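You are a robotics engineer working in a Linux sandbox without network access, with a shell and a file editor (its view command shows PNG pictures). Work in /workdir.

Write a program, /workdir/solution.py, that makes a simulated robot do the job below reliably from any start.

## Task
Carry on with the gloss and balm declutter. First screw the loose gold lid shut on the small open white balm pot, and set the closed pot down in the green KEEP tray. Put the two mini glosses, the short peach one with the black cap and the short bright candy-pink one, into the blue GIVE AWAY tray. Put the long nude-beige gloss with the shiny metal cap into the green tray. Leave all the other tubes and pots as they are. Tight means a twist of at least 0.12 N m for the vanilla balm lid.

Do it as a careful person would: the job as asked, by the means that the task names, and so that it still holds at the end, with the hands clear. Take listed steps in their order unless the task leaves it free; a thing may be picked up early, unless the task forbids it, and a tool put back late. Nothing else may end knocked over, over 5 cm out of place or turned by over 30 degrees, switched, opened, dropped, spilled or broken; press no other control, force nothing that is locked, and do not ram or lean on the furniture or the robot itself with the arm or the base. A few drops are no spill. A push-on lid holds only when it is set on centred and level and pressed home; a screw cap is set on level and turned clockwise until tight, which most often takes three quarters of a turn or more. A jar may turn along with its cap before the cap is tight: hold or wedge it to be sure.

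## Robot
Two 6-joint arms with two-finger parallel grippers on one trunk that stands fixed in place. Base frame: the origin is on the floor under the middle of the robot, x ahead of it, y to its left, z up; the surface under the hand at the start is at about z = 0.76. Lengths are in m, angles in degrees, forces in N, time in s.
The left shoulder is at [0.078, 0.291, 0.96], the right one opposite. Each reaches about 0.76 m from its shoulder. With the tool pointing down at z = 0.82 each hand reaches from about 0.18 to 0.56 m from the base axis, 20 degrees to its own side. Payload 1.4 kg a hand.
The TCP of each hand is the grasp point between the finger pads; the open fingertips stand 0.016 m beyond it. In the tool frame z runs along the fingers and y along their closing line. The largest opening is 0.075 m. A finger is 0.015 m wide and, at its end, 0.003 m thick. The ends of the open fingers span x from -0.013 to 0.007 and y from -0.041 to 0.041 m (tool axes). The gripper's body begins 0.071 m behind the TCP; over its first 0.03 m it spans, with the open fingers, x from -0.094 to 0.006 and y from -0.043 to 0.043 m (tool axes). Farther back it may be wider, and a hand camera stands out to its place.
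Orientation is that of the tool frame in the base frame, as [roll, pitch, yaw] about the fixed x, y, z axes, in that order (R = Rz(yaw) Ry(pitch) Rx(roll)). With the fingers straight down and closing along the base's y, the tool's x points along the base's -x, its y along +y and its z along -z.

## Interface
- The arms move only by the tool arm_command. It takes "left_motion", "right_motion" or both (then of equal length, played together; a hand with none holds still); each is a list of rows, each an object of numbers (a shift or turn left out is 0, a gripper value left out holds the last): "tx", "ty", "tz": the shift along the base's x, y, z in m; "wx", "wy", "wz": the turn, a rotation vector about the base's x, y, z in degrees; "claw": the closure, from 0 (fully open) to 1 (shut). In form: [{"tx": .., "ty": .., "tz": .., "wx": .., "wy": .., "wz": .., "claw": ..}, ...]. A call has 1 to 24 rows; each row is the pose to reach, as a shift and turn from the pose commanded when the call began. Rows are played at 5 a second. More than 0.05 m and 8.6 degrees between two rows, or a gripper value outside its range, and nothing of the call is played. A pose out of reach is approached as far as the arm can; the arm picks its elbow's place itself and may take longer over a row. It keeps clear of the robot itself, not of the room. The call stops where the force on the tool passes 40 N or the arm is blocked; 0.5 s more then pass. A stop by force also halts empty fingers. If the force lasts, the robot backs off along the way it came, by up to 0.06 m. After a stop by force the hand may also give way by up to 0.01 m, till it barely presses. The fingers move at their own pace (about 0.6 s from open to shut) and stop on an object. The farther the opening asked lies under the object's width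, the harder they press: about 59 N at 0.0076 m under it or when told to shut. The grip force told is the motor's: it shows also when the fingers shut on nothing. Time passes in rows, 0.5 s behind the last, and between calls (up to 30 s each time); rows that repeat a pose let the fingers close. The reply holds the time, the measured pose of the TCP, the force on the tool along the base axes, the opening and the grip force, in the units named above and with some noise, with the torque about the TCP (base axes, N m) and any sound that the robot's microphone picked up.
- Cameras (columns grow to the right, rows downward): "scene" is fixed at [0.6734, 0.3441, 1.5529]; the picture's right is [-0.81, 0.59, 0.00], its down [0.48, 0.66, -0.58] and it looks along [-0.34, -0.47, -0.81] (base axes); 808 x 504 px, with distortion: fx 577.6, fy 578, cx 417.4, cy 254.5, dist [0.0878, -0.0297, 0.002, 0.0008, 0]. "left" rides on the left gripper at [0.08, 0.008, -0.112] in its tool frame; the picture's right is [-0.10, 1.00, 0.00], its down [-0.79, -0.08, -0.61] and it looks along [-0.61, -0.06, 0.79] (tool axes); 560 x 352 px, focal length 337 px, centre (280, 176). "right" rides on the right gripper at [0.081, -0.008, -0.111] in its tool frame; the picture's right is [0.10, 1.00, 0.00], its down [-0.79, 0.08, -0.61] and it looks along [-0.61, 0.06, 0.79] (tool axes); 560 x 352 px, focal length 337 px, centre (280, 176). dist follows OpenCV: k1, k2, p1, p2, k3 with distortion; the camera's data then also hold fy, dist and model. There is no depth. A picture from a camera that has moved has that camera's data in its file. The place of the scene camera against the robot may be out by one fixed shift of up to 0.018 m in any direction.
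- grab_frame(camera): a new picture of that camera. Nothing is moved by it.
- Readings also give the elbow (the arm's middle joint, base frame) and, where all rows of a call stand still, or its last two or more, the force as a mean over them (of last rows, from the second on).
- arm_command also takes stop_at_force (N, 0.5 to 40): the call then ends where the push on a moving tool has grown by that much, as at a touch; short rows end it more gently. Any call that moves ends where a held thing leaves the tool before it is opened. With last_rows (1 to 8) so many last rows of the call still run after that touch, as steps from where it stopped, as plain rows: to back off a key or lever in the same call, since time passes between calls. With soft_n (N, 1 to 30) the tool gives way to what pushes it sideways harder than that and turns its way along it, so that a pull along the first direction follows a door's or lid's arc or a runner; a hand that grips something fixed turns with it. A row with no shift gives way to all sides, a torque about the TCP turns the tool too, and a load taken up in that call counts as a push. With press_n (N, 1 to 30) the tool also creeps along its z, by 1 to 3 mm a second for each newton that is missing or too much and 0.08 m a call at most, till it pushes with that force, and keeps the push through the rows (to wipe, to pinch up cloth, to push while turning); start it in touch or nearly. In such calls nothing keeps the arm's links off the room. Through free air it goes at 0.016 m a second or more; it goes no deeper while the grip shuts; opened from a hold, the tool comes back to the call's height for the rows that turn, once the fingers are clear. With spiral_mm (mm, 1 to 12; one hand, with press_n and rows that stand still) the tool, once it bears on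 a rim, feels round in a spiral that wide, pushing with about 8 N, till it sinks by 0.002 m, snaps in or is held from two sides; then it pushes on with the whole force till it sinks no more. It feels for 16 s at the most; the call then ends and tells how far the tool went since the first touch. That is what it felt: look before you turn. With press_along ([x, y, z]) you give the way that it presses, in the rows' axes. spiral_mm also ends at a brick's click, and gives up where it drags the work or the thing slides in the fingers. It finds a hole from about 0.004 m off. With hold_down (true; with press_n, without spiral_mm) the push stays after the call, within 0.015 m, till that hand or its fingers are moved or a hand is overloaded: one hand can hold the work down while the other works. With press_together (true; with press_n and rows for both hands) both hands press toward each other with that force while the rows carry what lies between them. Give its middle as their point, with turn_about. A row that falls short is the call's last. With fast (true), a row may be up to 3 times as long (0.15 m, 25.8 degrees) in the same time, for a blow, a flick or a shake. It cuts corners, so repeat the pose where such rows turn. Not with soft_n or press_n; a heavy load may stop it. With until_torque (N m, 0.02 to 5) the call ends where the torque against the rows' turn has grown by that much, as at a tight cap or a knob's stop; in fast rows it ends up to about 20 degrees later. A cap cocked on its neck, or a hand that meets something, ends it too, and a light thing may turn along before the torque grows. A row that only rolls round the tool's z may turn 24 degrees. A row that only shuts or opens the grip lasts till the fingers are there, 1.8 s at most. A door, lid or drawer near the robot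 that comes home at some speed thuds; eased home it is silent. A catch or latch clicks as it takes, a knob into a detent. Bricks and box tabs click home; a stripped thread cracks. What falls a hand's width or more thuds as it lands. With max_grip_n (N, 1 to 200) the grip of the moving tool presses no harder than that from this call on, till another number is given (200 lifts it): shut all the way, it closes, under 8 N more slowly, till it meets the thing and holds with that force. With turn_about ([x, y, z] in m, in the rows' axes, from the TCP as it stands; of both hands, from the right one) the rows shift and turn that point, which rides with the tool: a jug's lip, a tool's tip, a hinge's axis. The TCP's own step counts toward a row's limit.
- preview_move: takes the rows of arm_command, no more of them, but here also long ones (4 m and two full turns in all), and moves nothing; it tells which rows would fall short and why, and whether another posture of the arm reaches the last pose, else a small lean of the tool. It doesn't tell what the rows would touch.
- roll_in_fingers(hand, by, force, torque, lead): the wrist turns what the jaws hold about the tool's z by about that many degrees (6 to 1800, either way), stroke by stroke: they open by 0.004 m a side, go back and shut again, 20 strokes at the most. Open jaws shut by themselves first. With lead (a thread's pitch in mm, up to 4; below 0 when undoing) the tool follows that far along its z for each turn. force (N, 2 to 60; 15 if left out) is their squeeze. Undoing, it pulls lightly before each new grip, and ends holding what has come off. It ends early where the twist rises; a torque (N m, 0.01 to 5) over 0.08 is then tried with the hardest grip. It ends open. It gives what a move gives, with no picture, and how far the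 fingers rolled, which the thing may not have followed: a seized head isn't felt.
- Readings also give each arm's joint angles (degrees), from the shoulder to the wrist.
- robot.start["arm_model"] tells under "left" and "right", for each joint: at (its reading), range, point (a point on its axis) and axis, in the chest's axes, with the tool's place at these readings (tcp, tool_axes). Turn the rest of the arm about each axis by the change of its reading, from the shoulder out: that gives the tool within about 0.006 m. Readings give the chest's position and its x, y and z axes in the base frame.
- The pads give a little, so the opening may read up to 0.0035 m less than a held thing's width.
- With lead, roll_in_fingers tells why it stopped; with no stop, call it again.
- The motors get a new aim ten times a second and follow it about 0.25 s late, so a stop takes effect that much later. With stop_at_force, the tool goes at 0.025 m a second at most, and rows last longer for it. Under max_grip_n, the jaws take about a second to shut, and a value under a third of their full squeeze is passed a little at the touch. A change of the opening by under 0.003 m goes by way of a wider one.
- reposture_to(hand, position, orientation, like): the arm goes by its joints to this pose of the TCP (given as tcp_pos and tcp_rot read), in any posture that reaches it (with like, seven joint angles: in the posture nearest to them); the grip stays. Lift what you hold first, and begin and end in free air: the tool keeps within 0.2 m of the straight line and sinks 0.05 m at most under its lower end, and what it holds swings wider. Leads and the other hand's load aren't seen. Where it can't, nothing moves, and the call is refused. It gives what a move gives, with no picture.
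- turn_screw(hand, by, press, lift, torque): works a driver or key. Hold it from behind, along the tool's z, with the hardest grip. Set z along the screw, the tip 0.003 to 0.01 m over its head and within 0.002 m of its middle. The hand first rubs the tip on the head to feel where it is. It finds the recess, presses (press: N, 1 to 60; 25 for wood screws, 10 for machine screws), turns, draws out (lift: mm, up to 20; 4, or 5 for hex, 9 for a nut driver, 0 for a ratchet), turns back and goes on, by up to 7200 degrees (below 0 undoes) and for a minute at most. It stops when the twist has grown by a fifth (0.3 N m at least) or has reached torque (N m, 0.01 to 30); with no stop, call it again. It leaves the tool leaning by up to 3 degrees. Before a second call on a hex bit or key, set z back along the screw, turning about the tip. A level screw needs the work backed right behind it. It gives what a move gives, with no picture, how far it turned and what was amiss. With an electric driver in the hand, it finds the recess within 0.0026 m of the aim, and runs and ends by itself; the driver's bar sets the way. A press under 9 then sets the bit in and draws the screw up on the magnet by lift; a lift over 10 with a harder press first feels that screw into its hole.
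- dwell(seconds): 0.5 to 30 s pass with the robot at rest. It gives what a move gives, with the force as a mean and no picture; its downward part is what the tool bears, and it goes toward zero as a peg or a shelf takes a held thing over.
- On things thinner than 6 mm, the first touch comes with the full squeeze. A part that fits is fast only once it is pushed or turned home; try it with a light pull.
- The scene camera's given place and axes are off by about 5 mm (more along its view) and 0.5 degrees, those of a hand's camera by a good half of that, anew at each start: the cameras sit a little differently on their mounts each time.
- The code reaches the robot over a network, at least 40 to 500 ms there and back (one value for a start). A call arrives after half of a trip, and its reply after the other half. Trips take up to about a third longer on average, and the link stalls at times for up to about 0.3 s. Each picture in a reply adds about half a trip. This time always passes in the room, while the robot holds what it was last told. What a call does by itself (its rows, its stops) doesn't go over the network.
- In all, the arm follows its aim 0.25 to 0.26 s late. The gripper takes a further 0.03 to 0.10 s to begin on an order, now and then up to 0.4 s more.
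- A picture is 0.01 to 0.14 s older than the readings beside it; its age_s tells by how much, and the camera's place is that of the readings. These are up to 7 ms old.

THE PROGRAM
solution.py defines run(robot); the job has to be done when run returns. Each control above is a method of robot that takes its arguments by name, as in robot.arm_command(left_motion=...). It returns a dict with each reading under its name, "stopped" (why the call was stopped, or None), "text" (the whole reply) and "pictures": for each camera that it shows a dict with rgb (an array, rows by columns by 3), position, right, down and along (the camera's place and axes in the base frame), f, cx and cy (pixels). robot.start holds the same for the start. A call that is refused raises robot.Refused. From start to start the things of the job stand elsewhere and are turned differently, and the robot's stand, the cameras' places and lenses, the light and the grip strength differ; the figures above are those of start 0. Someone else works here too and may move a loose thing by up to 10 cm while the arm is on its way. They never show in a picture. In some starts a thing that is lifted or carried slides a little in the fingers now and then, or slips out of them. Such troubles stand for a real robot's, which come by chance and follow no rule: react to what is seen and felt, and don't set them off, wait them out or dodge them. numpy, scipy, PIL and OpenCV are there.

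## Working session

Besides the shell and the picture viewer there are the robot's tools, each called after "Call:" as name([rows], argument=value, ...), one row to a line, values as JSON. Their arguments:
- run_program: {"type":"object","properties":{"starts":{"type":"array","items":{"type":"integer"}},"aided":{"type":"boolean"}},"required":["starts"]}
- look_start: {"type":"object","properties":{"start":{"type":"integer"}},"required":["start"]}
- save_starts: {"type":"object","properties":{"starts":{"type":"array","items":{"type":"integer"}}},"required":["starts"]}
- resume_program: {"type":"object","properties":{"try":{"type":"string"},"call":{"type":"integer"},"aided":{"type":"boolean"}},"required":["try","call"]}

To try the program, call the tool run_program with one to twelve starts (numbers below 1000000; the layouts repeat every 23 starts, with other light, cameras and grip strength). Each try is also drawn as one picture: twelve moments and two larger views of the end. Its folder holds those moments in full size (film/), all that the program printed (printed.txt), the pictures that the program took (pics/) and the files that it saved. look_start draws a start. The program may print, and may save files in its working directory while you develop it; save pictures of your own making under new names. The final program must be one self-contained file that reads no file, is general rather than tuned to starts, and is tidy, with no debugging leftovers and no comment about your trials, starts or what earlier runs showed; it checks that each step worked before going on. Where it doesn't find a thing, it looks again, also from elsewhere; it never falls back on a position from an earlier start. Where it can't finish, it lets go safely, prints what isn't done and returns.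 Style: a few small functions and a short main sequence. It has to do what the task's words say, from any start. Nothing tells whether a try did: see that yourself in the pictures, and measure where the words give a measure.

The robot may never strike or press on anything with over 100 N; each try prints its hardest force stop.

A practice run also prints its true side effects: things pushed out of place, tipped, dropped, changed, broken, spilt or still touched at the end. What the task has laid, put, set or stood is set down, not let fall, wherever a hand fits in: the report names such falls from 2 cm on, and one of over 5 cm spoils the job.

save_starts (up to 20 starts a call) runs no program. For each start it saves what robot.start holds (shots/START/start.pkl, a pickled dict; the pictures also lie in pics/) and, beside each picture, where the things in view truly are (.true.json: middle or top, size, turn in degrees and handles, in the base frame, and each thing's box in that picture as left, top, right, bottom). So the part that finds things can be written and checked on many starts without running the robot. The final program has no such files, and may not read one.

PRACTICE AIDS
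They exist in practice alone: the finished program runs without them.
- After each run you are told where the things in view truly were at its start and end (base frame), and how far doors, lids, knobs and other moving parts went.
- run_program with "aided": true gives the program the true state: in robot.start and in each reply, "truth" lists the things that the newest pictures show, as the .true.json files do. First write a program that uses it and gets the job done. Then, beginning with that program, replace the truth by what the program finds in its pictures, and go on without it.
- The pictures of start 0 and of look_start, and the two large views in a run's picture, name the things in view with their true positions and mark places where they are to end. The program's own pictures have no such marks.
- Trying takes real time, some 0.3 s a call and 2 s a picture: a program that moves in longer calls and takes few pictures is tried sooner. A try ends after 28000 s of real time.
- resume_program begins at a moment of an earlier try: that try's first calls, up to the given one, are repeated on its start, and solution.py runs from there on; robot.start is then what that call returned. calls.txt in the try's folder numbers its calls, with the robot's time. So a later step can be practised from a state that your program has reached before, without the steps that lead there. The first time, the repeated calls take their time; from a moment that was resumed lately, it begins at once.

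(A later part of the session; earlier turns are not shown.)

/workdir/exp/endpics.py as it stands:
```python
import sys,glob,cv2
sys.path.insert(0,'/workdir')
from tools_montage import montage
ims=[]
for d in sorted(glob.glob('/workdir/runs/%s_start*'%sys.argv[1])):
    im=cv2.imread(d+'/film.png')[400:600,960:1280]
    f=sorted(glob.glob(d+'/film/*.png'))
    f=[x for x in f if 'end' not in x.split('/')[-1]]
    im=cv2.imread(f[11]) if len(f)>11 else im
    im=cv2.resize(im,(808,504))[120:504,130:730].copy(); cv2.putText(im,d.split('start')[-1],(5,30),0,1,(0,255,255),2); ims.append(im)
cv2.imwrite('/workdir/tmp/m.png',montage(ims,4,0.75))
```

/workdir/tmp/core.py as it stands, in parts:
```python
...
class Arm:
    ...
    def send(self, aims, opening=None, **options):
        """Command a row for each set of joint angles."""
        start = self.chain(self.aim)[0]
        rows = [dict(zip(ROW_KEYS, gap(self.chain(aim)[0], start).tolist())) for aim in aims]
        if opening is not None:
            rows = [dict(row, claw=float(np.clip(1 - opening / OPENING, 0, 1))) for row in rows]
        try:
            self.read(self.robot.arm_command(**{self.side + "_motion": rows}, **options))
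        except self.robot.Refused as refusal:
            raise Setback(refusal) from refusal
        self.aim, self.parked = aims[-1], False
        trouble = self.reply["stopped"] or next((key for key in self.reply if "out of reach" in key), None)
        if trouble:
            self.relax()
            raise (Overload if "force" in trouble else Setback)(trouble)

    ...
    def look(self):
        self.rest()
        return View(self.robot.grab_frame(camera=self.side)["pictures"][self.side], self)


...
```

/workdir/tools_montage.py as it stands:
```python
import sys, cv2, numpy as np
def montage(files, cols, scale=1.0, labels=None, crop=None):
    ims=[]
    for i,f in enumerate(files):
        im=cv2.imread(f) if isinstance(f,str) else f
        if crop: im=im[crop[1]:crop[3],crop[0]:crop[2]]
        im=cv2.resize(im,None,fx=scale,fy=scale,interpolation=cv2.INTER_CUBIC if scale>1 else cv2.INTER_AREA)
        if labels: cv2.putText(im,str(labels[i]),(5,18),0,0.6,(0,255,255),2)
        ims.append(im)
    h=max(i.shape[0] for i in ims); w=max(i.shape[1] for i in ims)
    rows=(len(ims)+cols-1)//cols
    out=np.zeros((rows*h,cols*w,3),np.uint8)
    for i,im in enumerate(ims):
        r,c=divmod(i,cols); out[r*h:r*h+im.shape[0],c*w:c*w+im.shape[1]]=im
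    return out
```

View /workdir/tmp/m.png

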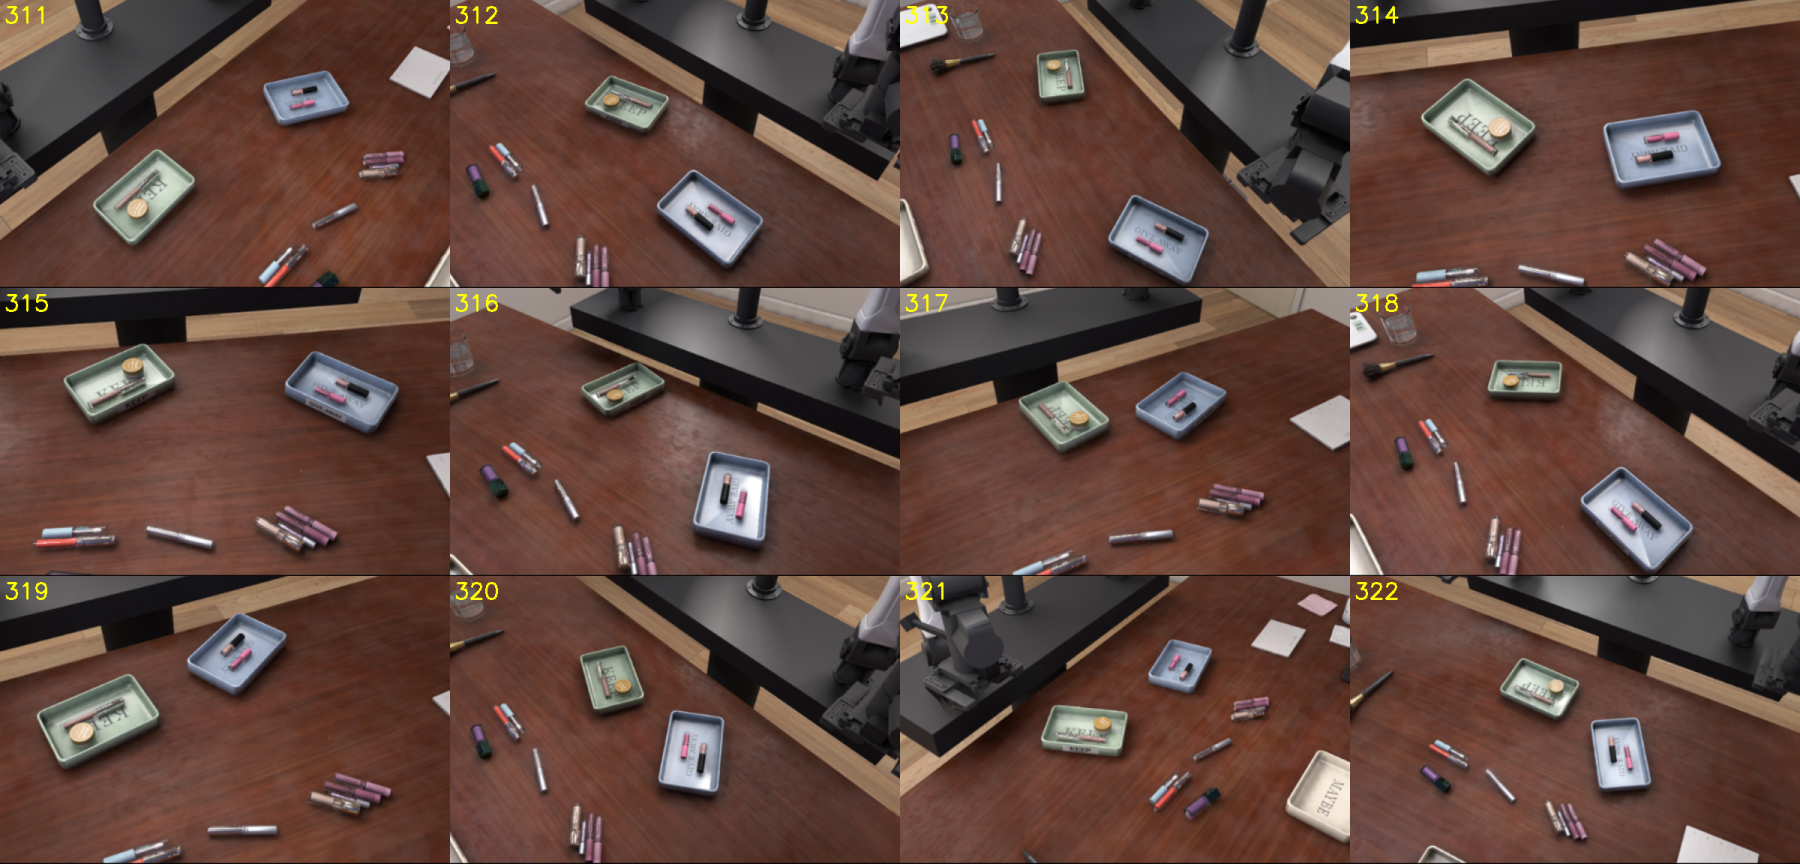

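Call:
run_program(starts=[1001,2502,4003,7504,11005,23456,48007,90008,150009,333310,654321,999912])

```text
start 1001: the program ran to its end; ended at 1074 s after 475 calls; force stops 0; side effects: none; picture: runs/057_start1001/film.png
truly, at the start (base frame, m): vanilla balm pot middle [0.495, 0.07, 0.768], turned 10.0 degrees; keep tray top [0.337, -0.189, 0.764], turned -89.0 degrees; peach mini lip gloss middle [0.59, 0.213, 0.767], turned -39.0 degrees; give away tray middle [0.422, 0.229, 0.774], turned -121.0 degrees; pink mini lip gloss middle [0.601, 0.204, 0.766], turned -39.0 degrees; nude lip gloss middle [0.529, -0.115, 0.767], turned -174.0 degrees; keep tray middle [0.337, -0.189, 0.774], turned -89.0 degrees; vanilla balm lid middle [0.52, 0.01, 0.764], turned -90.0 degrees; nude lip gloss wand middle [0.531, -0.134, 0.767], turned -174.0 degrees; peach mini lip gloss wand middle [0.6, 0.225, 0.767], turned -39.0 degrees; dusty rose lip gloss middle [0.619, 0.203, 0.767], turned -40.0 degrees; clear lip gloss middle [0.604, -0.102, 0.767], turned 176.0 degrees; plum lip gloss middle [0.627, 0.189, 0.767], turned -40.0 degrees; clear lip gloss wand middle [0.603, -0.121, 0.767], turned 176.0 degrees; pink mini lip gloss wand middle [0.609, 0.213, 0.766], turned -39.0 degrees; pearl lip oil middle [0.636, 0.158, 0.769], turned -40.0 degrees
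truly, at the end (base frame, m): vanilla balm pot middle [0.315, -0.152, 0.772], turned 11.0 degrees; keep tray top [0.337, -0.189, 0.764], turned -89.0 degrees; peach mini lip gloss middle [0.405, 0.236, 0.771], turned -32.0 degrees; give away tray middle [0.422, 0.229, 0.774], turned -121.0 degrees; pink mini lip gloss middle [0.427, 0.201, 0.77], turned -32.0 degrees; nude lip gloss middle [0.358, -0.172, 0.771], turned -179.0 degrees; keep tray middle [0.337, -0.189, 0.774], turned -89.0 degrees; nude lip gloss wand middle [0.358, -0.191, 0.771], turned -179.0 degrees; peach mini lip gloss wand middle [0.414, 0.25, 0.771], turned -32.0 degrees; vanilla balm lid middle [0.315, -0.152, 0.779], turned -84.0 degrees; glass of water middle [0.5, -0.5, 0.806], turned -90.0 degrees; pink mini lip gloss wand middle [0.433, 0.211, 0.77], turned -32.0 degrees; makeup brush middle [0.56, -0.39, 0.776], turned -10.0 degrees; swatch tile middle [0.58, 0.505, 0.763], turned -87.0 degrees
Trying again: the fingers missed the pink mini gloss

start 2502: the program ran to its end; ended at 716 s after 375 calls; force stops 0; side effects: none; picture: runs/057_start2502/film.png
truly, at the start (base frame, m): vanilla balm pot middle [0.526, 0.171, 0.768], turned -41.0 degrees; keep tray top [0.318, -0.018, 0.764], turned -171.0 degrees; peach mini lip gloss middle [0.59, 0.163, 0.767], turned -39.0 degrees; give away tray middle [0.402, 0.21, 0.774], turned 110.0 degrees; pink mini lip gloss middle [0.601, 0.154, 0.766], turned -39.0 degrees; nude lip gloss middle [0.529, -0.165, 0.767], turned -174.0 degrees; keep tray middle [0.318, -0.018, 0.774], turned -171.0 degrees; vanilla balm lid middle [0.52, -0.04, 0.764], turned -90.0 degrees; nude lip gloss wand middle [0.531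, -0.184, 0.767], turned -174.0 degrees; swatch tile middle [0.58, 0.455, 0.763], turned -87.0 degrees; clear lip gloss middle [0.604, -0.152, 0.767], turned 176.0 degrees; clear lip gloss wand middle [0.603, -0.171, 0.767], turned 176.0 degrees; slim cherry lipstick middle [0.62, -0.046, 0.766], turned -22.0 degrees; coral lip gloss wand middle [0.619, -0.163, 0.767], turned -4.0 degrees; coral lip gloss middle [0.617, -0.182, 0.767], turned -4.0 degrees; slim cherry lipstick cap middle [0.638, -0.001, 0.766], turned -22.0 degrees
truly, at the end (base frame, m): vanilla balm pot middle [0.284, -0.044, 0.772], turned 19.0 degrees; keep tray top [0.318, -0.018, 0.764], turned -171.0 degrees; peach mini lip gloss middle [0.423, 0.19, 0.771], turned 19.0 degrees; give away tray middle [0.402, 0.21, 0.774], turned 110.0 degrees; pink mini lip gloss middle [0.387, 0.207, 0.77], turned 21.0 degrees; nude lip gloss middle [0.295, -0.002, 0.771], turned -81.0 degrees; keep tray middle [0.318, -0.018, 0.774], turned -171.0 degrees; pink mini lip gloss wand middle [0.382, 0.218, 0.77], turned 21.0 degrees; peach mini lip gloss wand middle [0.417, 0.205, 0.771], turned 19.0 degrees; swatch tile middle [0.58, 0.455, 0.763], turned -87.0 degrees; makeup brush middle [0.56, -0.44, 0.776], turned -10.0 degrees; vanilla balm lid middle [0.284, -0.044, 0.779], turned 13.0 degrees; nude lip gloss wand middle [0.314, 0.001, 0.771], turned -81.0 degrees

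start 4003: the program ran to its end; ended at 869 s after 397 calls; force stops 0; side effects: none; picture: runs/057_start4003/film.png
truly, at the start (base frame, m): vanilla balm pot middle [0.512, 0.024, 0.768], turned 26.0 degrees; keep tray top [0.367, -0.081, 0.764], turned 145.0 degrees; peach mini lip gloss middle [0.59, 0.113, 0.767], turned -39.0 degrees; give away tray middle [0.368, 0.193, 0.774], turned 72.0 degrees; pink mini lip gloss middle [0.601, 0.103, 0.766], turned -39.0 degrees; nude lip gloss middle [0.529, -0.215, 0.767], turned -174.0 degrees; keep tray middle [0.367, -0.081, 0.774], turned 145.0 degrees; vanilla balm lid middle [0.52, -0.09, 0.764], turned -90.0 degrees; nude lip gloss wand middle [0.531, -0.234, 0.767], turned -174.0 degrees; peach mini lip gloss wand middle [0.6, 0.125, 0.767], turned -39.0 degrees; dusty rose lip gloss middle [0.619, 0.103, 0.767], turned -40.0 degrees; pink mini lip gloss wand middle [0.609, 0.113, 0.766], turned -39.0 degrees; plum lip gloss middle [0.627, 0.089, 0.767], turned -40.0 degrees; clear lip gloss middle [0.604, -0.202, 0.767], turned 176.0 degrees; clear lip gloss wand middle [0.603, -0.221, 0.767], turned 176.0 degrees; pearl lip oil middle [0.636, 0.058, 0.769], turned -40.0 degrees
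truly, at the end (base frame, m): vanilla balm pot middle [0.393, -0.176, 0.772], turned 124.0 degrees; keep tray top [0.358, -0.173, 0.764], turned 152.0 degrees; peach mini lip gloss middle [0.345, 0.198, 0.771], turned -19.0 degrees; give away tray middle [0.368, 0.193, 0.774], turned 72.0 degrees; pink mini lip gloss middle [0.378, 0.166, 0.77], turned -18.0 degrees; nude lip gloss middle [0.319, -0.183, 0.771], turned -118.0 degrees; keep tray middle [0.358, -0.173, 0.774], turned 152.0 degrees; peach mini lip gloss wand middle [0.35, 0.213, 0.771], turned -19.0 degrees; nude lip gloss wand middle [0.336, -0.192, 0.771], turned -118.0 degrees; pink mini lip gloss wand middle [0.382, 0.177, 0.77], turned -18.0 degrees; vanilla balm lid middle [0.393, -0.176, 0.779], turned -71.0 degrees; glass of water middle [0.5, -0.6, 0.806], turned -90.0 degrees; swatch tile middle [0.58, 0.405, 0.763], turned -87.0 degrees; makeup brush middle [0.56, -0.49, 0.776], turned -10.0 degrees; clear lip gloss wand middle [0.603, -0.221, 0.767], turned 176.0 degrees

start 7504: the program ran to its end; ended at 701 s after 370 calls; force stops 0; side effects: none; picture: runs/057_start7504/film.png
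truly, at the start (base frame, m): vanilla balm pot middle [0.522, 0.19, 0.768], turned 137.0 degrees; keep tray top [0.386, -0.098, 0.764], turned -35.0 degrees; peach mini lip gloss middle [0.59, 0.213, 0.767], turned -39.0 degrees; give away tray middle [0.381, 0.347, 0.774], turned 1.0 degrees; pink mini lip gloss middle [0.601, 0.204, 0.766], turned -39.0 degrees; nude lip gloss middle [0.529, -0.115, 0.767], turned -174.0 degrees; keep tray middle [0.386, -0.098, 0.774], turned -35.0 degrees; vanilla balm lid middle [0.52, 0.01, 0.764], turned -90.0 degrees; peach mini lip gloss wand middle [0.6, 0.225, 0.767], turned -39.0 degrees; nude lip gloss wand middle [0.531, -0.134, 0.767], turned -174.0 degrees; pink mini lip gloss wand middle [0.609, 0.213, 0.766], turned -39.0 degrees; dusty rose lip gloss middle [0.619, 0.203, 0.767], turned -40.0 degrees; plum lip gloss middle [0.627, 0.189, 0.767], turned -40.0 degrees; pearl lip oil middle [0.636, 0.158, 0.769], turned -40.0 degrees; dusty rose lip gloss wand middle [0.63, 0.216, 0.767], turned -40.0 degrees; slim lilac lip gloss middle [0.641, 0.186, 0.765], turned -41.0 degrees
truly, at the end (base frame, m): vanilla balm pot middle [0.345, -0.092, 0.772], turned -103.0 degrees; keep tray top [0.387, -0.099, 0.764], turned -35.0 degrees; peach mini lip gloss middle [0.38, 0.324, 0.771], turned 89.0 degrees; give away tray middle [0.381, 0.347, 0.774], turned 1.0 degrees; pink mini lip gloss middle [0.402, 0.365, 0.77], turned 94.0 degrees; nude lip gloss middle [0.378, -0.069, 0.771], turned -124.0 degrees; keep tray middle [0.387, -0.099, 0.774], turned -35.0 degrees; peach mini lip gloss wand middle [0.364, 0.324, 0.771], turned 89.0 degrees; pink mini lip gloss wand middle [0.39, 0.364, 0.77], turned 94.0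 degrees; glass of water middle [0.5, -0.5, 0.806], turned -90.0 degrees; vanilla balm lid middle [0.345, -0.092, 0.779], turned 46.0 degrees; nude lip gloss wand middle [0.394, -0.08, 0.771], turned -124.0 degrees; makeup brush middle [0.56, -0.39, 0.776], turned -10.0 degrees; swatch tile middle [0.58, 0.505, 0.763], turned -87.0 degrees

start 11005: the program ran to its end; ended at 935 s after 454 calls; force stops 0; side effects: none; picture: runs/057_start11005/film.png
truly, at the start (base frame, m): vanilla balm pot middle [0.51, 0.09, 0.768], turned -22.0 degrees; keep tray top [0.33, -0.218, 0.764], turned 171.0 degrees; peach mini lip gloss middle [0.59, 0.163, 0.767], turned -39.0 degrees; give away tray middle [0.327, 0.087, 0.774], turned 158.0 degrees; pink mini lip gloss middle [0.601, 0.153, 0.766], turned -39.0 degrees; nude lip gloss middle [0.529, -0.165, 0.767], turned -174.0 degrees; keep tray middle [0.33, -0.218, 0.774], turned 171.0 degrees; nude lip gloss wand middle [0.531, -0.184, 0.767], turned -174.0 degrees; vanilla balm lid middle [0.52, -0.04, 0.764], turned -90.0 degrees; swatch tile middle [0.58, 0.455, 0.763], turned -87.0 degrees; clear lip gloss wand middle [0.603, -0.171, 0.767], turned 176.0 degrees; clear lip gloss middle [0.604, -0.152, 0.767], turned 176.0 degrees; coral lip gloss middle [0.617, -0.182, 0.767], turned -4.0 degrees; coral lip gloss wand middle [0.619, -0.164, 0.767], turned -4.0 degrees; slim cherry lipstick middle [0.62, -0.046, 0.766], turned -22.0 degrees
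truly, at the end (base frame, m): vanilla balm pot middle [0.365, -0.208, 0.772], turned 21.0 degrees; keep tray top [0.33, -0.218, 0.764], turned 171.0 degrees; peach mini lip gloss middle [0.352, 0.09, 0.771], turned 67.0 degrees; give away tray middle [0.327, 0.087, 0.774], turned 158.0 degrees; pink mini lip gloss middle [0.313, 0.067, 0.77], turned 69.0 degrees; nude lip gloss middle [0.336, -0.24, 0.771], turned 82.0 degrees; keep tray middle [0.33, -0.218, 0.774], turned 171.0 degrees; nude lip gloss wand middle [0.317, -0.237, 0.771], turned 82.0 degrees; vanilla balm lid middle [0.365, -0.208, 0.779], turned -23.0 degrees; peach mini lip gloss wand middle [0.338, 0.097, 0.771], turned 67.0 degrees; pink mini lip gloss wand middle [0.301, 0.071, 0.77], turned 69.0 degrees; makeup brush middle [0.56, -0.44, 0.776], turned -10.0 degrees; swatch tile middle [0.58, 0.455, 0.763], turned -87.0 degrees
Trying again: a pose is out of reach

start 23456: the program ran to its end; ended at 789 s after 447 calls; force stops 0; side effects: none; picture: runs/057_start23456/film.png
truly, at the start (base frame, m): vanilla balm pot middle [0.464, 0.043, 0.768], turned -170.0 degrees; keep tray top [0.357, -0.171, 0.764], turned -44.0 degrees; peach mini lip gloss middle [0.59, 0.163, 0.767], turned -39.0 degrees; give away tray middle [0.432, 0.25, 0.774], turned 91.0 degrees; pink mini lip gloss middle [0.601, 0.153, 0.766], turned -39.0 degrees; nude lip gloss middle [0.529, -0.165, 0.767], turned -174.0 degrees; keep tray middle [0.357, -0.171, 0.774], turned -44.0 degrees; vanilla balm lid middle [0.52, -0.04, 0.764], turned -90.0 degrees; nude lip gloss wand middle [0.531, -0.184, 0.767], turned -174.0 degrees; peach mini lip gloss wand middle [0.6, 0.175, 0.767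], turned -39.0 degrees; clear lip gloss middle [0.604, -0.152, 0.767], turned 176.0 degrees; clear lip gloss wand middle [0.603, -0.171, 0.767], turned 176.0 degrees; dusty rose lip gloss middle [0.619, 0.153, 0.767], turned -40.0 degrees; pink mini lip gloss wand middle [0.609, 0.163, 0.766], turned -39.0 degrees; plum lip gloss middle [0.627, 0.139, 0.767], turned -40.0 degrees; pearl lip oil middle [0.636, 0.108, 0.769], turned -40.0 degrees
truly, at the end (base frame, m): vanilla balm pot middle [0.393, -0.185, 0.772], turned -157.0 degrees; keep tray top [0.357, -0.171, 0.764], turned -44.0 degrees; peach mini lip gloss middle [0.412, 0.248, 0.771], turned -1.0 degrees; give away tray middle [0.432, 0.25, 0.774], turned 91.0 degrees; pink mini lip gloss middle [0.452, 0.228, 0.77], turned 1.0 degrees; nude lip gloss middle [0.331, -0.176, 0.771], turned -134.0 degrees; keep tray middle [0.357, -0.171, 0.774], turned -44.0 degrees; peach mini lip gloss wand middle [0.412, 0.264, 0.771], turned -1.0 degrees; nude lip gloss wand middle [0.344, -0.189, 0.771], turned -134.0 degrees; pink mini lip gloss wand middle [0.451, 0.241, 0.77], turned 1.0 degrees; vanilla balm lid middle [0.393, -0.185, 0.779], turned -68.0 degrees; swatch tile middle [0.58, 0.455, 0.763], turned -87.0 degrees; makeup brush middle [0.56, -0.44, 0.776], turned -10.0 degrees
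Trying again: the open pot is not to be seen

start 48007: the program ran to its end; ended at 762 s after 391 calls; force stops 0; side effects: none; picture: runs/057_start48007/film.png
truly, at the start (base frame, m): vanilla balm pot middle [0.522, 0.19, 0.768], turned 137.0 degrees; keep tray top [0.386, -0.098, 0.764], turned -35.0 degrees; peach mini lip gloss middle [0.59, 0.213, 0.767], turned -39.0 degrees; give away tray middle [0.381, 0.347, 0.774], turned 1.0 degrees; pink mini lip gloss middle [0.601, 0.203, 0.766], turned -39.0 degrees; nude lip gloss middle [0.529, -0.115, 0.767], turned -174.0 degrees; keep tray middle [0.386, -0.098, 0.774], turned -35.0 degrees; vanilla balm lid middle [0.52, 0.01, 0.764], turned -90.0 degrees; nude lip gloss wand middle [0.531, -0.134, 0.767], turned -174.0 degrees; clear lip gloss middle [0.604, -0.102, 0.767], turned 176.0 degrees; clear lip gloss wand middle [0.603, -0.121, 0.767], turned 176.0 degrees; slim cherry lipstick middle [0.62, 0.004, 0.766], turned -22.0 degrees; coral lip gloss wand middle [0.619, -0.114, 0.767], turned -4.0 degrees; coral lip gloss middle [0.617, -0.132, 0.767], turned -4.0 degrees; swatch tile middle [0.58, 0.505, 0.763], turned -87.0 degrees; slim cherry lipstick cap middle [0.638, 0.049, 0.766], turned -22.0 degrees
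truly, at the end (base frame, m): vanilla balm pot middle [0.421, -0.103, 0.772], turned -82.0 degrees; keep tray top [0.386, -0.098, 0.764], turned -35.0 degrees; peach mini lip gloss middle [0.38, 0.331, 0.771], turned 90.0 degrees; give away tray middle [0.381, 0.347, 0.774], turned 1.0 degrees; pink mini lip gloss middle [0.401, 0.367, 0.77], turned 93.0 degrees; nude lip gloss middle [0.356, -0.105, 0.771], turned -125.0 degrees; keep tray middle [0.386, -0.098, 0.774], turned -35.0 degrees; peach mini lip gloss wand middle [0.364, 0.33, 0.771], turned 90.0 degrees; pink mini lip gloss wand middle [0.389, 0.367, 0.77], turned 93.0 degrees; glass of water middle [0.5, -0.5, 0.806], turned -90.0 degrees; nude lip gloss wand middle [0.372, -0.115, 0.771], turned -125.0 degrees; vanilla balm lid middle [0.421, -0.103, 0.779], turned -23.0 degrees; makeup brush middle [0.56, -0.39, 0.776], turned -10.0 degrees; swatch tile middle [0.58, 0.505, 0.763], turned -87.0 degrees

start 90008: the program ran to its end; ended at 692 s after 387 calls; force stops 0; side effects: none; picture: runs/057_start90008/film.png
truly, at the start (base frame, m): vanilla balm pot middle [0.459, -0.09, 0.768], turned -155.0 degrees; keep tray top [0.287, -0.12, 0.764], turned 89.0 degrees; peach mini lip gloss middle [0.59, 0.063, 0.767], turned -39.0 degrees; give away tray middle [0.323, 0.101, 0.774], turned -89.0 degrees; pink mini lip gloss middle [0.601, 0.053, 0.766], turned -39.0 degrees; nude lip gloss middle [0.529, -0.265, 0.767], turned -174.0 degrees; keep tray middle [0.287, -0.12, 0.774], turned 89.0 degrees; vanilla balm lid middle [0.52, -0.14, 0.764], turned -90.0 degrees; nude lip gloss wand middle [0.531, -0.284, 0.767], turned -174.0 degrees; clear lip gloss middle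 [0.604, -0.252, 0.767], turned 176.0 degrees; clear lip gloss wand middle [0.603, -0.271, 0.767], turned 176.0 degrees; coral lip gloss wand middle [0.618, -0.264, 0.767], turned -4.0 degrees; slim cherry lipstick middle [0.62, -0.146, 0.766], turned -22.0 degrees; coral lip gloss middle [0.617, -0.282, 0.767], turned -4.0 degrees; slim cherry lipstick cap middle [0.638, -0.101, 0.766], turned -22.0 degrees; orchid shimmer lip gloss middle [0.675, -0.271, 0.771], turned -14.0 degrees
truly, at the end (base frame, m): vanilla balm pot middle [0.268, -0.086, 0.772], turned -113.0 degrees; keep tray top [0.288, -0.12, 0.764], turned 89.0 degrees; peach mini lip gloss middle [0.302, 0.099, 0.771], turned 1.0 degrees; give away tray middle [0.323, 0.101, 0.774], turned -89.0 degrees; pink mini lip gloss middle [0.342, 0.081, 0.77], turned 3.0 degrees; nude lip gloss middle [0.309, -0.147, 0.771], turned -1.0 degrees; keep tray middle [0.288, -0.12, 0.774], turned 89.0 degrees; peach mini lip gloss wand middle [0.301, 0.115, 0.771], turned 1.0 degrees; nude lip gloss wand middle [0.309, -0.128, 0.771], turned -1.0 degrees; vanilla balm lid middle [0.268, -0.086, 0.779], turned 49.0 degrees; pink mini lip gloss wand middle [0.341, 0.093, 0.77], turned 3.0 degrees; swatch tile middle [0.58, 0.355, 0.763], turned -87.0 degrees; glass of water middle [0.5, -0.65, 0.806], turned -90.0 degrees; makeup brush middle [0.56, -0.54, 0.776], turned -10.0 degrees; clear lip gloss wand middle [0.603, -0.271, 0.767], turned 176.0 degrees; coral lip gloss middle [0.617, -0.282, 0.767], turned -4.0 degrees

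start 150009: the program ran to its end; ended at 796 s after 384 calls; force stops 0; side effects: none; picture: runs/057_start150009/film.png
truly, at the start (base frame, m): vanilla balm pot middle [0.459, -0.032, 0.768], turned 163.0 degrees; keep tray top [0.277, -0.16, 0.764], turned -73.0 degrees; peach mini lip gloss middle [0.59, 0.113, 0.767], turned -39.0 degrees; give away tray middle [0.341, 0.133, 0.774], turned -39.0 degrees; pink mini lip gloss middle [0.601, 0.103, 0.766], turned -39.0 degrees; nude lip gloss middle [0.529, -0.215, 0.767], turned -174.0 degrees; keep tray middle [0.277, -0.16, 0.774], turned -73.0 degrees; nude lip gloss wand middle [0.531, -0.234, 0.767], turned -174.0 degrees; vanilla balm lid middle [0.52, -0.09, 0.764], turned -90.0 degrees; clear lip gloss wand middle [0.603, -0.221, 0.767], turned 176.0 degrees; clear lip gloss middle [0.604, -0.202, 0.767], turned 176.0 degrees; coral lip gloss middle [0.617, -0.232, 0.767], turned -4.0 degrees; coral lip gloss wand middle [0.619, -0.214, 0.767], turned -4.0 degrees; slim cherry lipstick middle [0.62, -0.096, 0.766], turned -22.0 degrees; peach mini lip gloss wand middle [0.6, 0.125, 0.767], turned -39.0 degrees; pink mini lip gloss wand middle [0.609, 0.113, 0.766], turned -39.0 degrees
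truly, at the end (base frame, m): vanilla balm pot middle [0.321, -0.109, 0.772], turned -129.0 degrees; keep tray top [0.298, -0.078, 0.764], turned -74.0 degrees; peach mini lip gloss middle [0.369, 0.127, 0.771], turned 51.0 degrees; give away tray middle [0.341, 0.133, 0.774], turned -39.0 degrees; pink mini lip gloss middle [0.327, 0.12, 0.77], turned 51.0 degrees; nude lip gloss middle [0.274, -0.07, 0.771], turned -165.0 degrees; keep tray middle [0.298, -0.078, 0.774], turned -74.0 degrees; pink mini lip gloss wand middle [0.317, 0.128, 0.77], turned 51.0 degrees; peach mini lip gloss wand middle [0.357, 0.137, 0.771], turned 51.0 degrees; nude lip gloss wand middle [0.279, -0.088, 0.771], turned -165.0 degrees; vanilla balm lid middle [0.321, -0.109, 0.779], turned 77.0 degrees; glass of water middle [0.5, -0.6, 0.806], turned -90.0 degrees; swatch tile middle [0.58, 0.405, 0.763], turned -87.0 degrees; makeup brush middle [0.56, -0.49, 0.776], turned -10.0 degrees; clear lip gloss wand middle [0.603, -0.221, 0.767], turned 176.0 degrees; coral lip gloss middle [0.617, -0.232, 0.767], turned -4.0 degrees

start 333310: the program ran to its end; ended at 739 s after 391 calls; force stops 0; side effects: none; picture: runs/057_start333310/film.png
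truly, at the start (base frame, m): vanilla balm pot middle [0.392, 0.066, 0.768], turned 105.0 degrees; keep tray top [0.281, -0.144, 0.764], turned 166.0 degrees; peach mini lip gloss middle [0.54, 0.163, 0.767], turned -39.0 degrees; give away tray middle [0.405, 0.216, 0.774], turned 21.0 degrees; pink mini lip gloss middle [0.551, 0.153, 0.766], turned -39.0 degrees; nude lip gloss middle [0.479, -0.165, 0.767], turned -174.0 degrees; keep tray middle [0.281, -0.144, 0.774], turned 166.0 degrees; vanilla balm lid middle [0.47, -0.04, 0.764], turned -90.0 degrees; nude lip gloss wand middle [0.481, -0.184, 0.767], turned -174.0 degrees; clear lip gloss middle [0.554, -0.152, 0.767], turned 176.0 degrees; clear lip gloss wand middle [0.553, -0.171, 0.767], turned 176.0 degrees; coral lip gloss wand middle [0.569, -0.164, 0.767], turned -4.0 degrees; coral lip gloss middle [0.567, -0.182, 0.767], turned -4.0 degrees; slim cherry lipstick middle [0.57, -0.046, 0.766], turned -22.0 degrees; peach mini lip gloss wand middle [0.55, 0.175, 0.767], turned -39.0 degrees; slim cherry lipstick cap middle [0.588, -0.001, 0.766], turned -22.0 degrees
truly, at the end (base frame, m): vanilla balm pot middle [0.321, -0.138, 0.772], turned -173.0 degrees; keep tray top [0.283, -0.144, 0.764], turned 165.0 degrees; peach mini lip gloss middle [0.409, 0.247, 0.771], turned -71.0 degrees; give away tray middle [0.427, 0.27, 0.774], turned 20.0 degrees; pink mini lip gloss middle [0.424, 0.288, 0.77], turned -70.0 degrees; nude lip gloss middle [0.297, -0.169, 0.771], turned 75.0 degrees; keep tray middle [0.283, -0.144, 0.774], turned 165.0 degrees; pink mini lip gloss wand middle [0.436, 0.292, 0.77], turned -70.0 degrees; glass of water middle [0.45, -0.55, 0.806], turned -90.0 degrees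; nude lip gloss wand middle [0.279, -0.164, 0.771], turned 75.0 degrees; peach mini lip gloss wand middle [0.424, 0.252, 0.771], turned -71.0 degrees; vanilla balm lid middle [0.321, -0.138, 0.779], turned -127.0 degrees; makeup brush middle [0.51, -0.44, 0.776], turned -10.0 degrees; swatch tile middle [0.53, 0.455, 0.763], turned -87.0 degrees; clear lip gloss wand middle [0.553, -0.171, 0.767], turned 176.0 degrees; coral lip gloss middle [0.567, -0.182, 0.767], turned -4.0 degrees

start 654321: the program ran to its end; ended at 658 s after 362 calls; force stops 0; side effects: none; picture: runs/057_start654321/film.png
truly, at the start (base frame, m): vanilla balm pot middle [0.392, 0.066, 0.768], turned 105.0 degrees; keep tray top [0.281, -0.144, 0.764], turned 166.0 degrees; peach mini lip gloss middle [0.54, 0.163, 0.767], turned -39.0 degrees; give away tray middle [0.405, 0.216, 0.774], turned 21.0 degrees; pink mini lip gloss middle [0.551, 0.153, 0.766], turned -39.0 degrees; nude lip gloss middle [0.479, -0.165, 0.767], turned -174.0 degrees; keep tray middle [0.281, -0.144, 0.774], turned 166.0 degrees; vanilla balm lid middle [0.47, -0.04, 0.764], turned -90.0 degrees; peach mini lip gloss wand middle [0.55, 0.175, 0.767], turned -39.0 degrees; nude lip gloss wand middle [0.481, -0.184, 0.767], turned -174.0 degrees; dusty rose lip gloss middle [0.569, 0.153, 0.767], turned -40.0 degrees; pink mini lip gloss wand middle [0.559, 0.163, 0.766], turned -39.0 degrees; plum lip gloss middle [0.577, 0.139, 0.767], turned -40.0 degrees; pearl lip oil middle [0.586, 0.108, 0.769], turned -40.0 degrees; dusty rose lip gloss wand middle [0.58, 0.166, 0.767], turned -40.0 degrees; slim lilac lip gloss middle [0.591, 0.136, 0.765], turned -41.0 degrees
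truly, at the end (base frame, m): vanilla balm pot middle [0.32, -0.137, 0.772], turned -161.0 degrees; keep tray top [0.281, -0.144, 0.764], turned 166.0 degrees; peach mini lip gloss middle [0.394, 0.233, 0.771], turned -69.0 degrees; give away tray middle [0.405, 0.216, 0.774], turned 21.0 degrees; pink mini lip gloss middle [0.393, 0.186, 0.77], turned -46.0 degrees; nude lip gloss middle [0.296, -0.164, 0.771], turned 76.0 degrees; keep tray middle [0.281, -0.144, 0.774], turned 166.0 degrees; glass of water middle [0.45, -0.55, 0.806], turned -90.0 degrees; peach mini lip gloss wand middle [0.409, 0.239, 0.771], turned -69.0 degrees; nude lip gloss wand middle [0.278, -0.16, 0.771], turned 76.0 degrees; vanilla balm lid middle [0.32, -0.137, 0.779], turned -27.0 degrees; pink mini lip gloss wand middle [0.402, 0.195, 0.77], turned -46.0 degrees; makeup brush middle [0.51, -0.44, 0.776], turned -10.0 degrees; swatch tile middle [0.53, 0.455, 0.763], turned -87.0 degrees; clear lip gloss wand middle [0.553, -0.171, 0.767], turned 176.0 degrees; coral lip gloss middle [0.567, -0.182, 0.767], turned -4.0 degrees

start 999912: the program ran to its end; ended at 712 s after 377 calls; force stops 0; side effects: none; picture: runs/057_start999912/film.png
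truly, at the start (base frame, m): vanilla balm pot middle [0.426, 0.042, 0.768], turned -75.0 degrees; keep tray top [0.338, -0.254, 0.764], turned 117.0 degrees; peach mini lip gloss middle [0.54, 0.163, 0.767], turned -39.0 degrees; give away tray middle [0.423, 0.234, 0.774], turned 79.0 degrees; pink mini lip gloss middle [0.551, 0.153, 0.766], turned -39.0 degrees; nude lip gloss middle [0.479, -0.165, 0.767], turned -174.0 degrees; keep tray middle [0.338, -0.254, 0.774], turned 117.0 degrees; vanilla balm lid middle [0.47, -0.04, 0.764], turned -90.0 degrees; nude lip gloss wand middle [0.481, -0.184, 0.767], turned -174.0 degrees; clear lip gloss middle [0.554, -0.152, 0.767], turned 176.0 degrees; peach mini lip gloss wand middle [0.55, 0.175, 0.767], turned -39.0 degrees; clear lip gloss wand middle [0.553, -0.171, 0.767], turned 176.0 degrees; dusty rose lip gloss middle [0.569, 0.153, 0.767], turned -40.0 degrees; pink mini lip gloss wand middle [0.559, 0.163, 0.766], turned -39.0 degrees; coral lip gloss wand middle [0.569, -0.164, 0.767], turned -4.0 degrees; plum lip gloss middle [0.577, 0.139, 0.767], turned -40.0 degrees
truly, at the end (base frame, m): vanilla balm pot middle [0.366, -0.281, 0.772], turned -19.0 degrees; keep tray top [0.338, -0.254, 0.764], turned 117.0 degrees; peach mini lip gloss middle [0.4, 0.236, 0.771], turned -10.0 degrees; give away tray middle [0.423, 0.233, 0.774], turned 79.0 degrees; pink mini lip gloss middle [0.428, 0.211, 0.77], turned -12.0 degrees; nude lip gloss middle [0.325, -0.278, 0.771], turned 27.0 degrees; keep tray middle [0.338, -0.254, 0.774], turned 117.0 degrees; vanilla balm lid middle [0.366, -0.281, 0.779], turned -38.0 degrees; nude lip gloss wand middle [0.317, -0.261, 0.771], turned 27.0 degrees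; peach mini lip gloss wand middle [0.403, 0.252, 0.771], turned -10.0 degrees; pink mini lip gloss wand middle [0.43, 0.223, 0.77], turned -12.0 degrees; glass of water middle [0.45, -0.55, 0.806], turned -90.0 degrees; swatch tile middle [0.53, 0.455, 0.763], turned -87.0 degrees; makeup brush middle [0.51, -0.44, 0.776], turned -10.0 degrees; clear lip gloss wand middle [0.553, -0.171, 0.767], turned 176.0 degrees; coral lip gloss middle [0.567, -0.182, 0.767], turned -4.0 degrees
```

```bash
cd /workdir; cmp solution.py runs/057_start1001/solution.py && echo same; python3 - <<'EOF'
import numpy as np
D={1001:[(337,-189,-89),(422,229,-121),(315,-152),(405,236),(427,201),(358,-172)],2502:[(318,-18,-171),(402,210,110),(284,-44),(423,190),(387,207),(295,-2)],
4003:[(358,-173,152),(368,193,72),(393,-176),(345,198),(378,166),(319,-183)],7504:[(387,-99,-35),(381,347,1),(345,-92),(380,324),(402,365),(378,-69)],
11005:[(330,-218,171),(327,87,158),(365,-208),(352,90),(313,67),(336,-240)],23456:[(357,-171,-44),(432,250,91),(393,-185),(412,248),(452,228),(331,-176)],
48007:[(386,-98,-35),(381,347,1),(421,-103),(380,331),(401,367),(356,-105)],90008:[(288,-120,89),(323,101,-89),(268,-86),(302,99),(342,81),(309,-147)],
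150009:[(298,-78,-74),(341,133,-39),(321,-109),(369,127),(327,120),(274,-70)],333310:[(283,-144,165),(427,270,20),(321,-138),(409,247),(424,288),(297,-169)],
654321:[(281,-144,166),(405,216,21),(320,-137),(394,233),(393,186),(296,-164)],999912:[(338,-254,117),(423,233,79),(366,-281),(400,236),(428,211),(325,-278)]}
for s,(k,g,*t) in D.items():
    o=[]
    for n,p,tr in zip(['pot','peach','pink','nude'],t,[k,g,g,k]):
        a=np.radians(tr[2]); q=np.array([[np.cos(a),np.sin(a)],[-np.sin(a),np.cos(a)]])@np.subtract(p,tr[:2]); o.append('%s %3d,%3d'%(n,*np.abs(q)))
    print(s,*o,sep=' | ')
EOF
python3 exp/endpics.py 057; for s in 1001 11005 23456; do echo $s; ls runs/057_start$s/pics/*.png | sed 's/.*\///; s/.png//; s/_left/L/; s/_right/R/' | tail -n +24 | tr '\n' ' ' ; echo; done
```

```text
same
1001 | pot  37, 21 | peach   2, 18 | pink  21, 18 | nude  16, 21
2502 | pot  37, 20 | peach  25, 12 | pink   2, 15 | nude  20, 19
4003 | pot  32, 13 | peach   2, 23 | pink  22, 17 | nude  29, 27
7504 | pot  38, 18 | peach   1, 22 | pink  21, 17 | nude  24, 19
11005 | pot  33, 15 | peach  22, 12 | pink   5, 23 | nude   9, 20
23456 | pot  35, 14 | peach   1, 20 | pink  22, 19 | nude  15, 21
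48007 | pot  31, 15 | peach   1, 15 | pink  20, 19 | nude  20, 22
90008 | pot  33, 20 | peach   1, 21 | pink  20, 18 | nude  26, 21
150009 | pot  36, 13 | peach  25, 12 | pink   2, 18 | nude  14, 20
333310 | pot  35, 15 | peach  24, 15 | pink   3, 17 | nude  19, 20
654321 | pot  36, 16 | peach   4, 19 | pink  21, 23 | nude  19, 15
999912 | pot  36, 12 | peach   1, 23 | pink  20,  9 | nude  15, 22
1001
091L 095L 098L 103L 128L 131L 134L 148L 152L 168L 181L 194L 206L 222L 235L 251L 266R 269R 273R 277R 292R 300R 304L 308L 311L 314L 329L 337L 340L 344L 347L 350L 380L 384L 387L 390L 401L 410L 414R 418L 421L 425L 428L 432L 435L 438L 441L 444L 448L 452R 455R 458R 461R 464R 467R 471R 475R 478R 481R 485R 488R 492R 506R 515R 518R 523L 526L 530R 
11005
085L 089L 092L 101L 104L 108L 111L 115L 118L 123L 126L 130L 133L 138R 141R 145R 148R 151R 156R 159R 162R 166R 169R 174L 177L 182L 185L 209R 213R 216R 237R 241R 244R 257R 270R 282R 294R 306R 319R 330R 342R 347R 351R 354R 373R 381R 385L 389L 392L 395L 406L 414L 417L 420L 423L 427L 441L 451L 455R 458R 462R 465R 481R 490R 494R 498L 501L 505R 
23456
083R 086R 090R 100L 104L 108L 113L 117L 121L 124L 128L 131L 135L 140R 143R 146R 150R 153R 156R 160R 163R 166R 170R 173R 178R 181R 200R 203R 207R 219R 222R 235L 249L 265L 280L 293L 307L 322L 339R 342R 347R 350R 364R 373R 377L 380L 384L 387L 397L 406L 409L 412L 415L 418L 436L 446L 451R 454R 458R 461R 472R 481R 484R 488L 491L 496R 
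```

View /workdir/tmp/m.png

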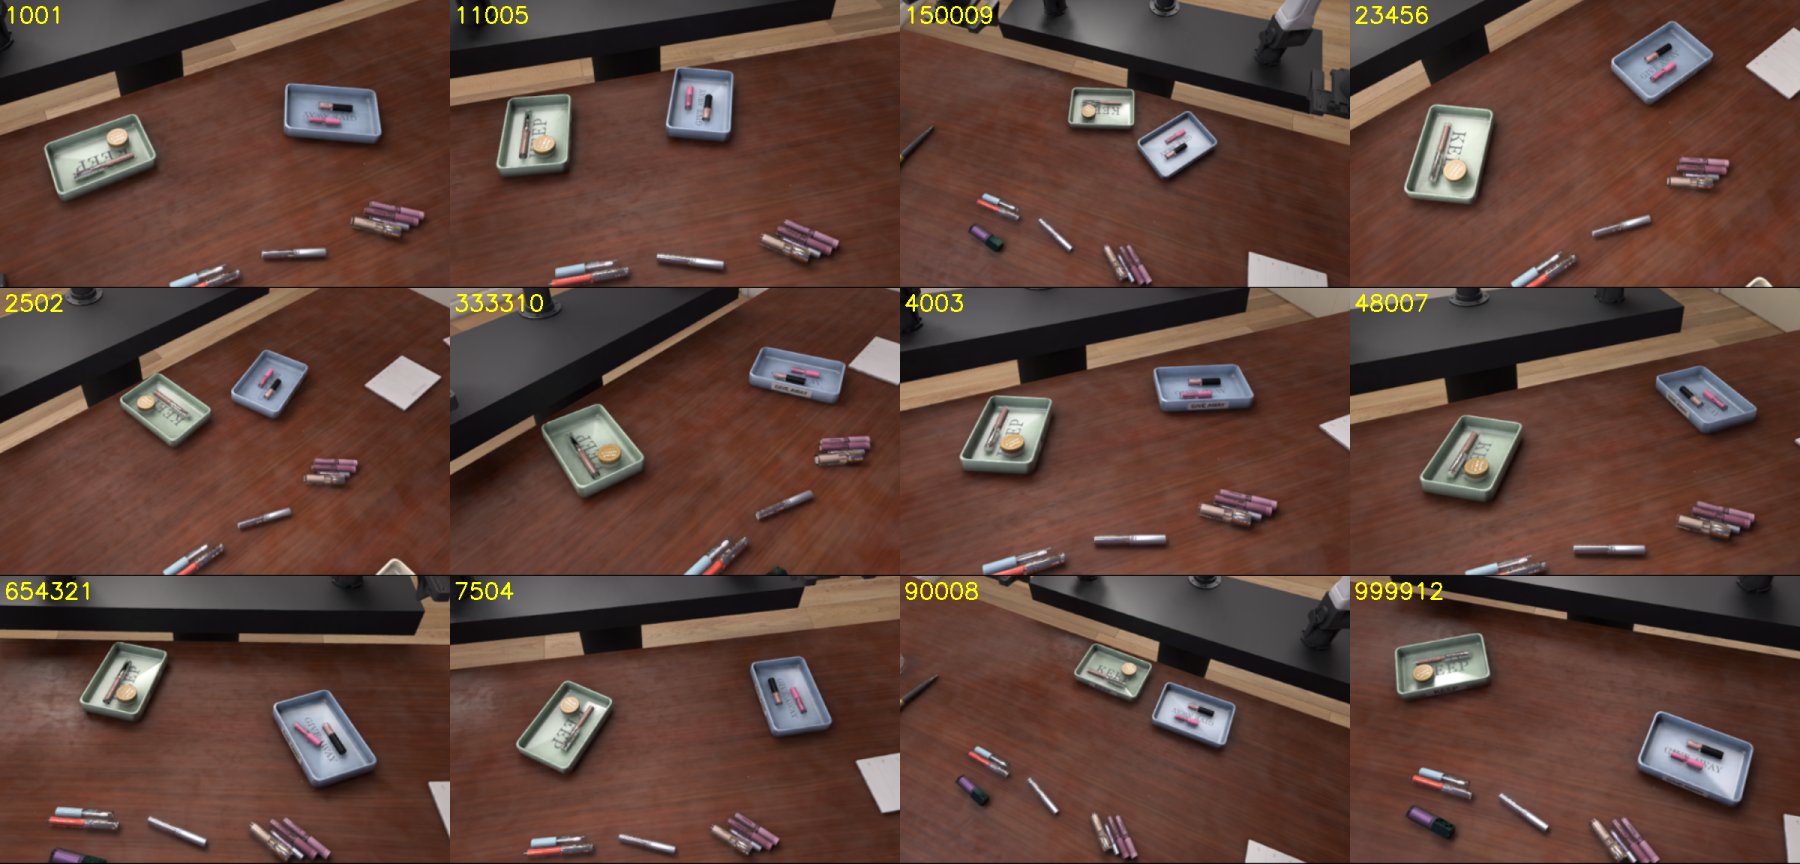

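```bash
cd /workdir; python3 - <<'EOF'
import sys,glob,cv2
sys.path.insert(0,'/workdir')
from tools_montage import montage
ims=[]
for s,ns in [(1001,[347,350,384,387]),(11005,[85,89,92,101]),(23456,[83,86,90,178])]:
    for n in ns:
        f=glob.glob('/workdir/runs/057_start%d/pics/%03d_*.png'%(s,n))[0]
        im=cv2.imread(f); cv2.putText(im,'%d %s'%(s,f.split('/')[-1][:-4]),(5,340),0,0.7,(0,255,255),2); ims.append(im)
cv2.imwrite('/workdir/tmp/m.png',montage(ims,4,0.8))
EOF
for s in 11005 23456; do awk '{print $1,$2,$4}' runs/057_start$s/calls.txt | sed -n '70,96p' | tr '\n' ';' | sed 's/arm_command/a/g; s/grab_frame/G/g; s/dwell/d/g'; echo; done; awk '{print $1,$2,$4}' runs/057_start1001/calls.txt | sed -n '300,340p' | tr '\n' ';' | sed 's/arm_command/a/g; s/grab_frame/G/g; s/dwell/d/g'
```

```text
70 156.2 a;71 157.5 d;72 157.8 G;73 159.4 d;74 161.2 a;75 162.5 d;76 163.8 d;77 168.5 a;78 169.8 d;79 170.1 G;80 172.4 a;81 173.7 d;82 174.0 G;83 177.6 a;84 178.9 d;85 179.2 G;86 183.2 a;87 184.5 d;88 184.8 G;89 188.2 a;90 189.5 d;91 189.8 G;92 192.4 a;93 193.7 d;94 194.0 G;95 197.4 a;96 198.7 d;
70 126.9 a;71 128.0 d;72 128.1 G;73 129.3 d;74 130.4 d;75 131.5 d;76 133.1 a;77 138.3 a;78 141.9 a;79 143.0 d;80 144.1 d;81 144.1 G;82 146.2 a;83 147.2 d;84 147.3 G;85 150.5 a;86 151.6 d;87 152.7 d;88 152.7 G;89 156.4 a;90 157.4 d;91 158.5 d;92 158.6 G;93 161.6 a;94 162.7 d;95 163.8 d;96 163.8 G;
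300 694.1 a;301 695.6 d;302 696.1 G;303 698.9 a;304 700.5 d;305 702.1 d;306 703.9 a;307 705.4 d;308 707.7 a;309 709.5 a;310 711.3 a;311 713.6 a;312 715.5 a;313 717.4 a;314 719.2 a;315 721.1 a;316 722.9 a;317 724.8 a;318 726.8 a;319 728.6 a;320 730.5 a;321 732.4 a;322 733.9 d;323 736.3 a;324 737.9 d;325 740.2 a;326 742.9 a;327 744.4 d;328 746.0 d;329 750.7 a;330 752.2 d;331 752.8 G;332 757.8 a;333 759.3 d;334 759.8 G;335 763.4 a;336 765.0 d;337 765.5 G;338 768.1 a;339 769.7 d;340 770.3 G;
```

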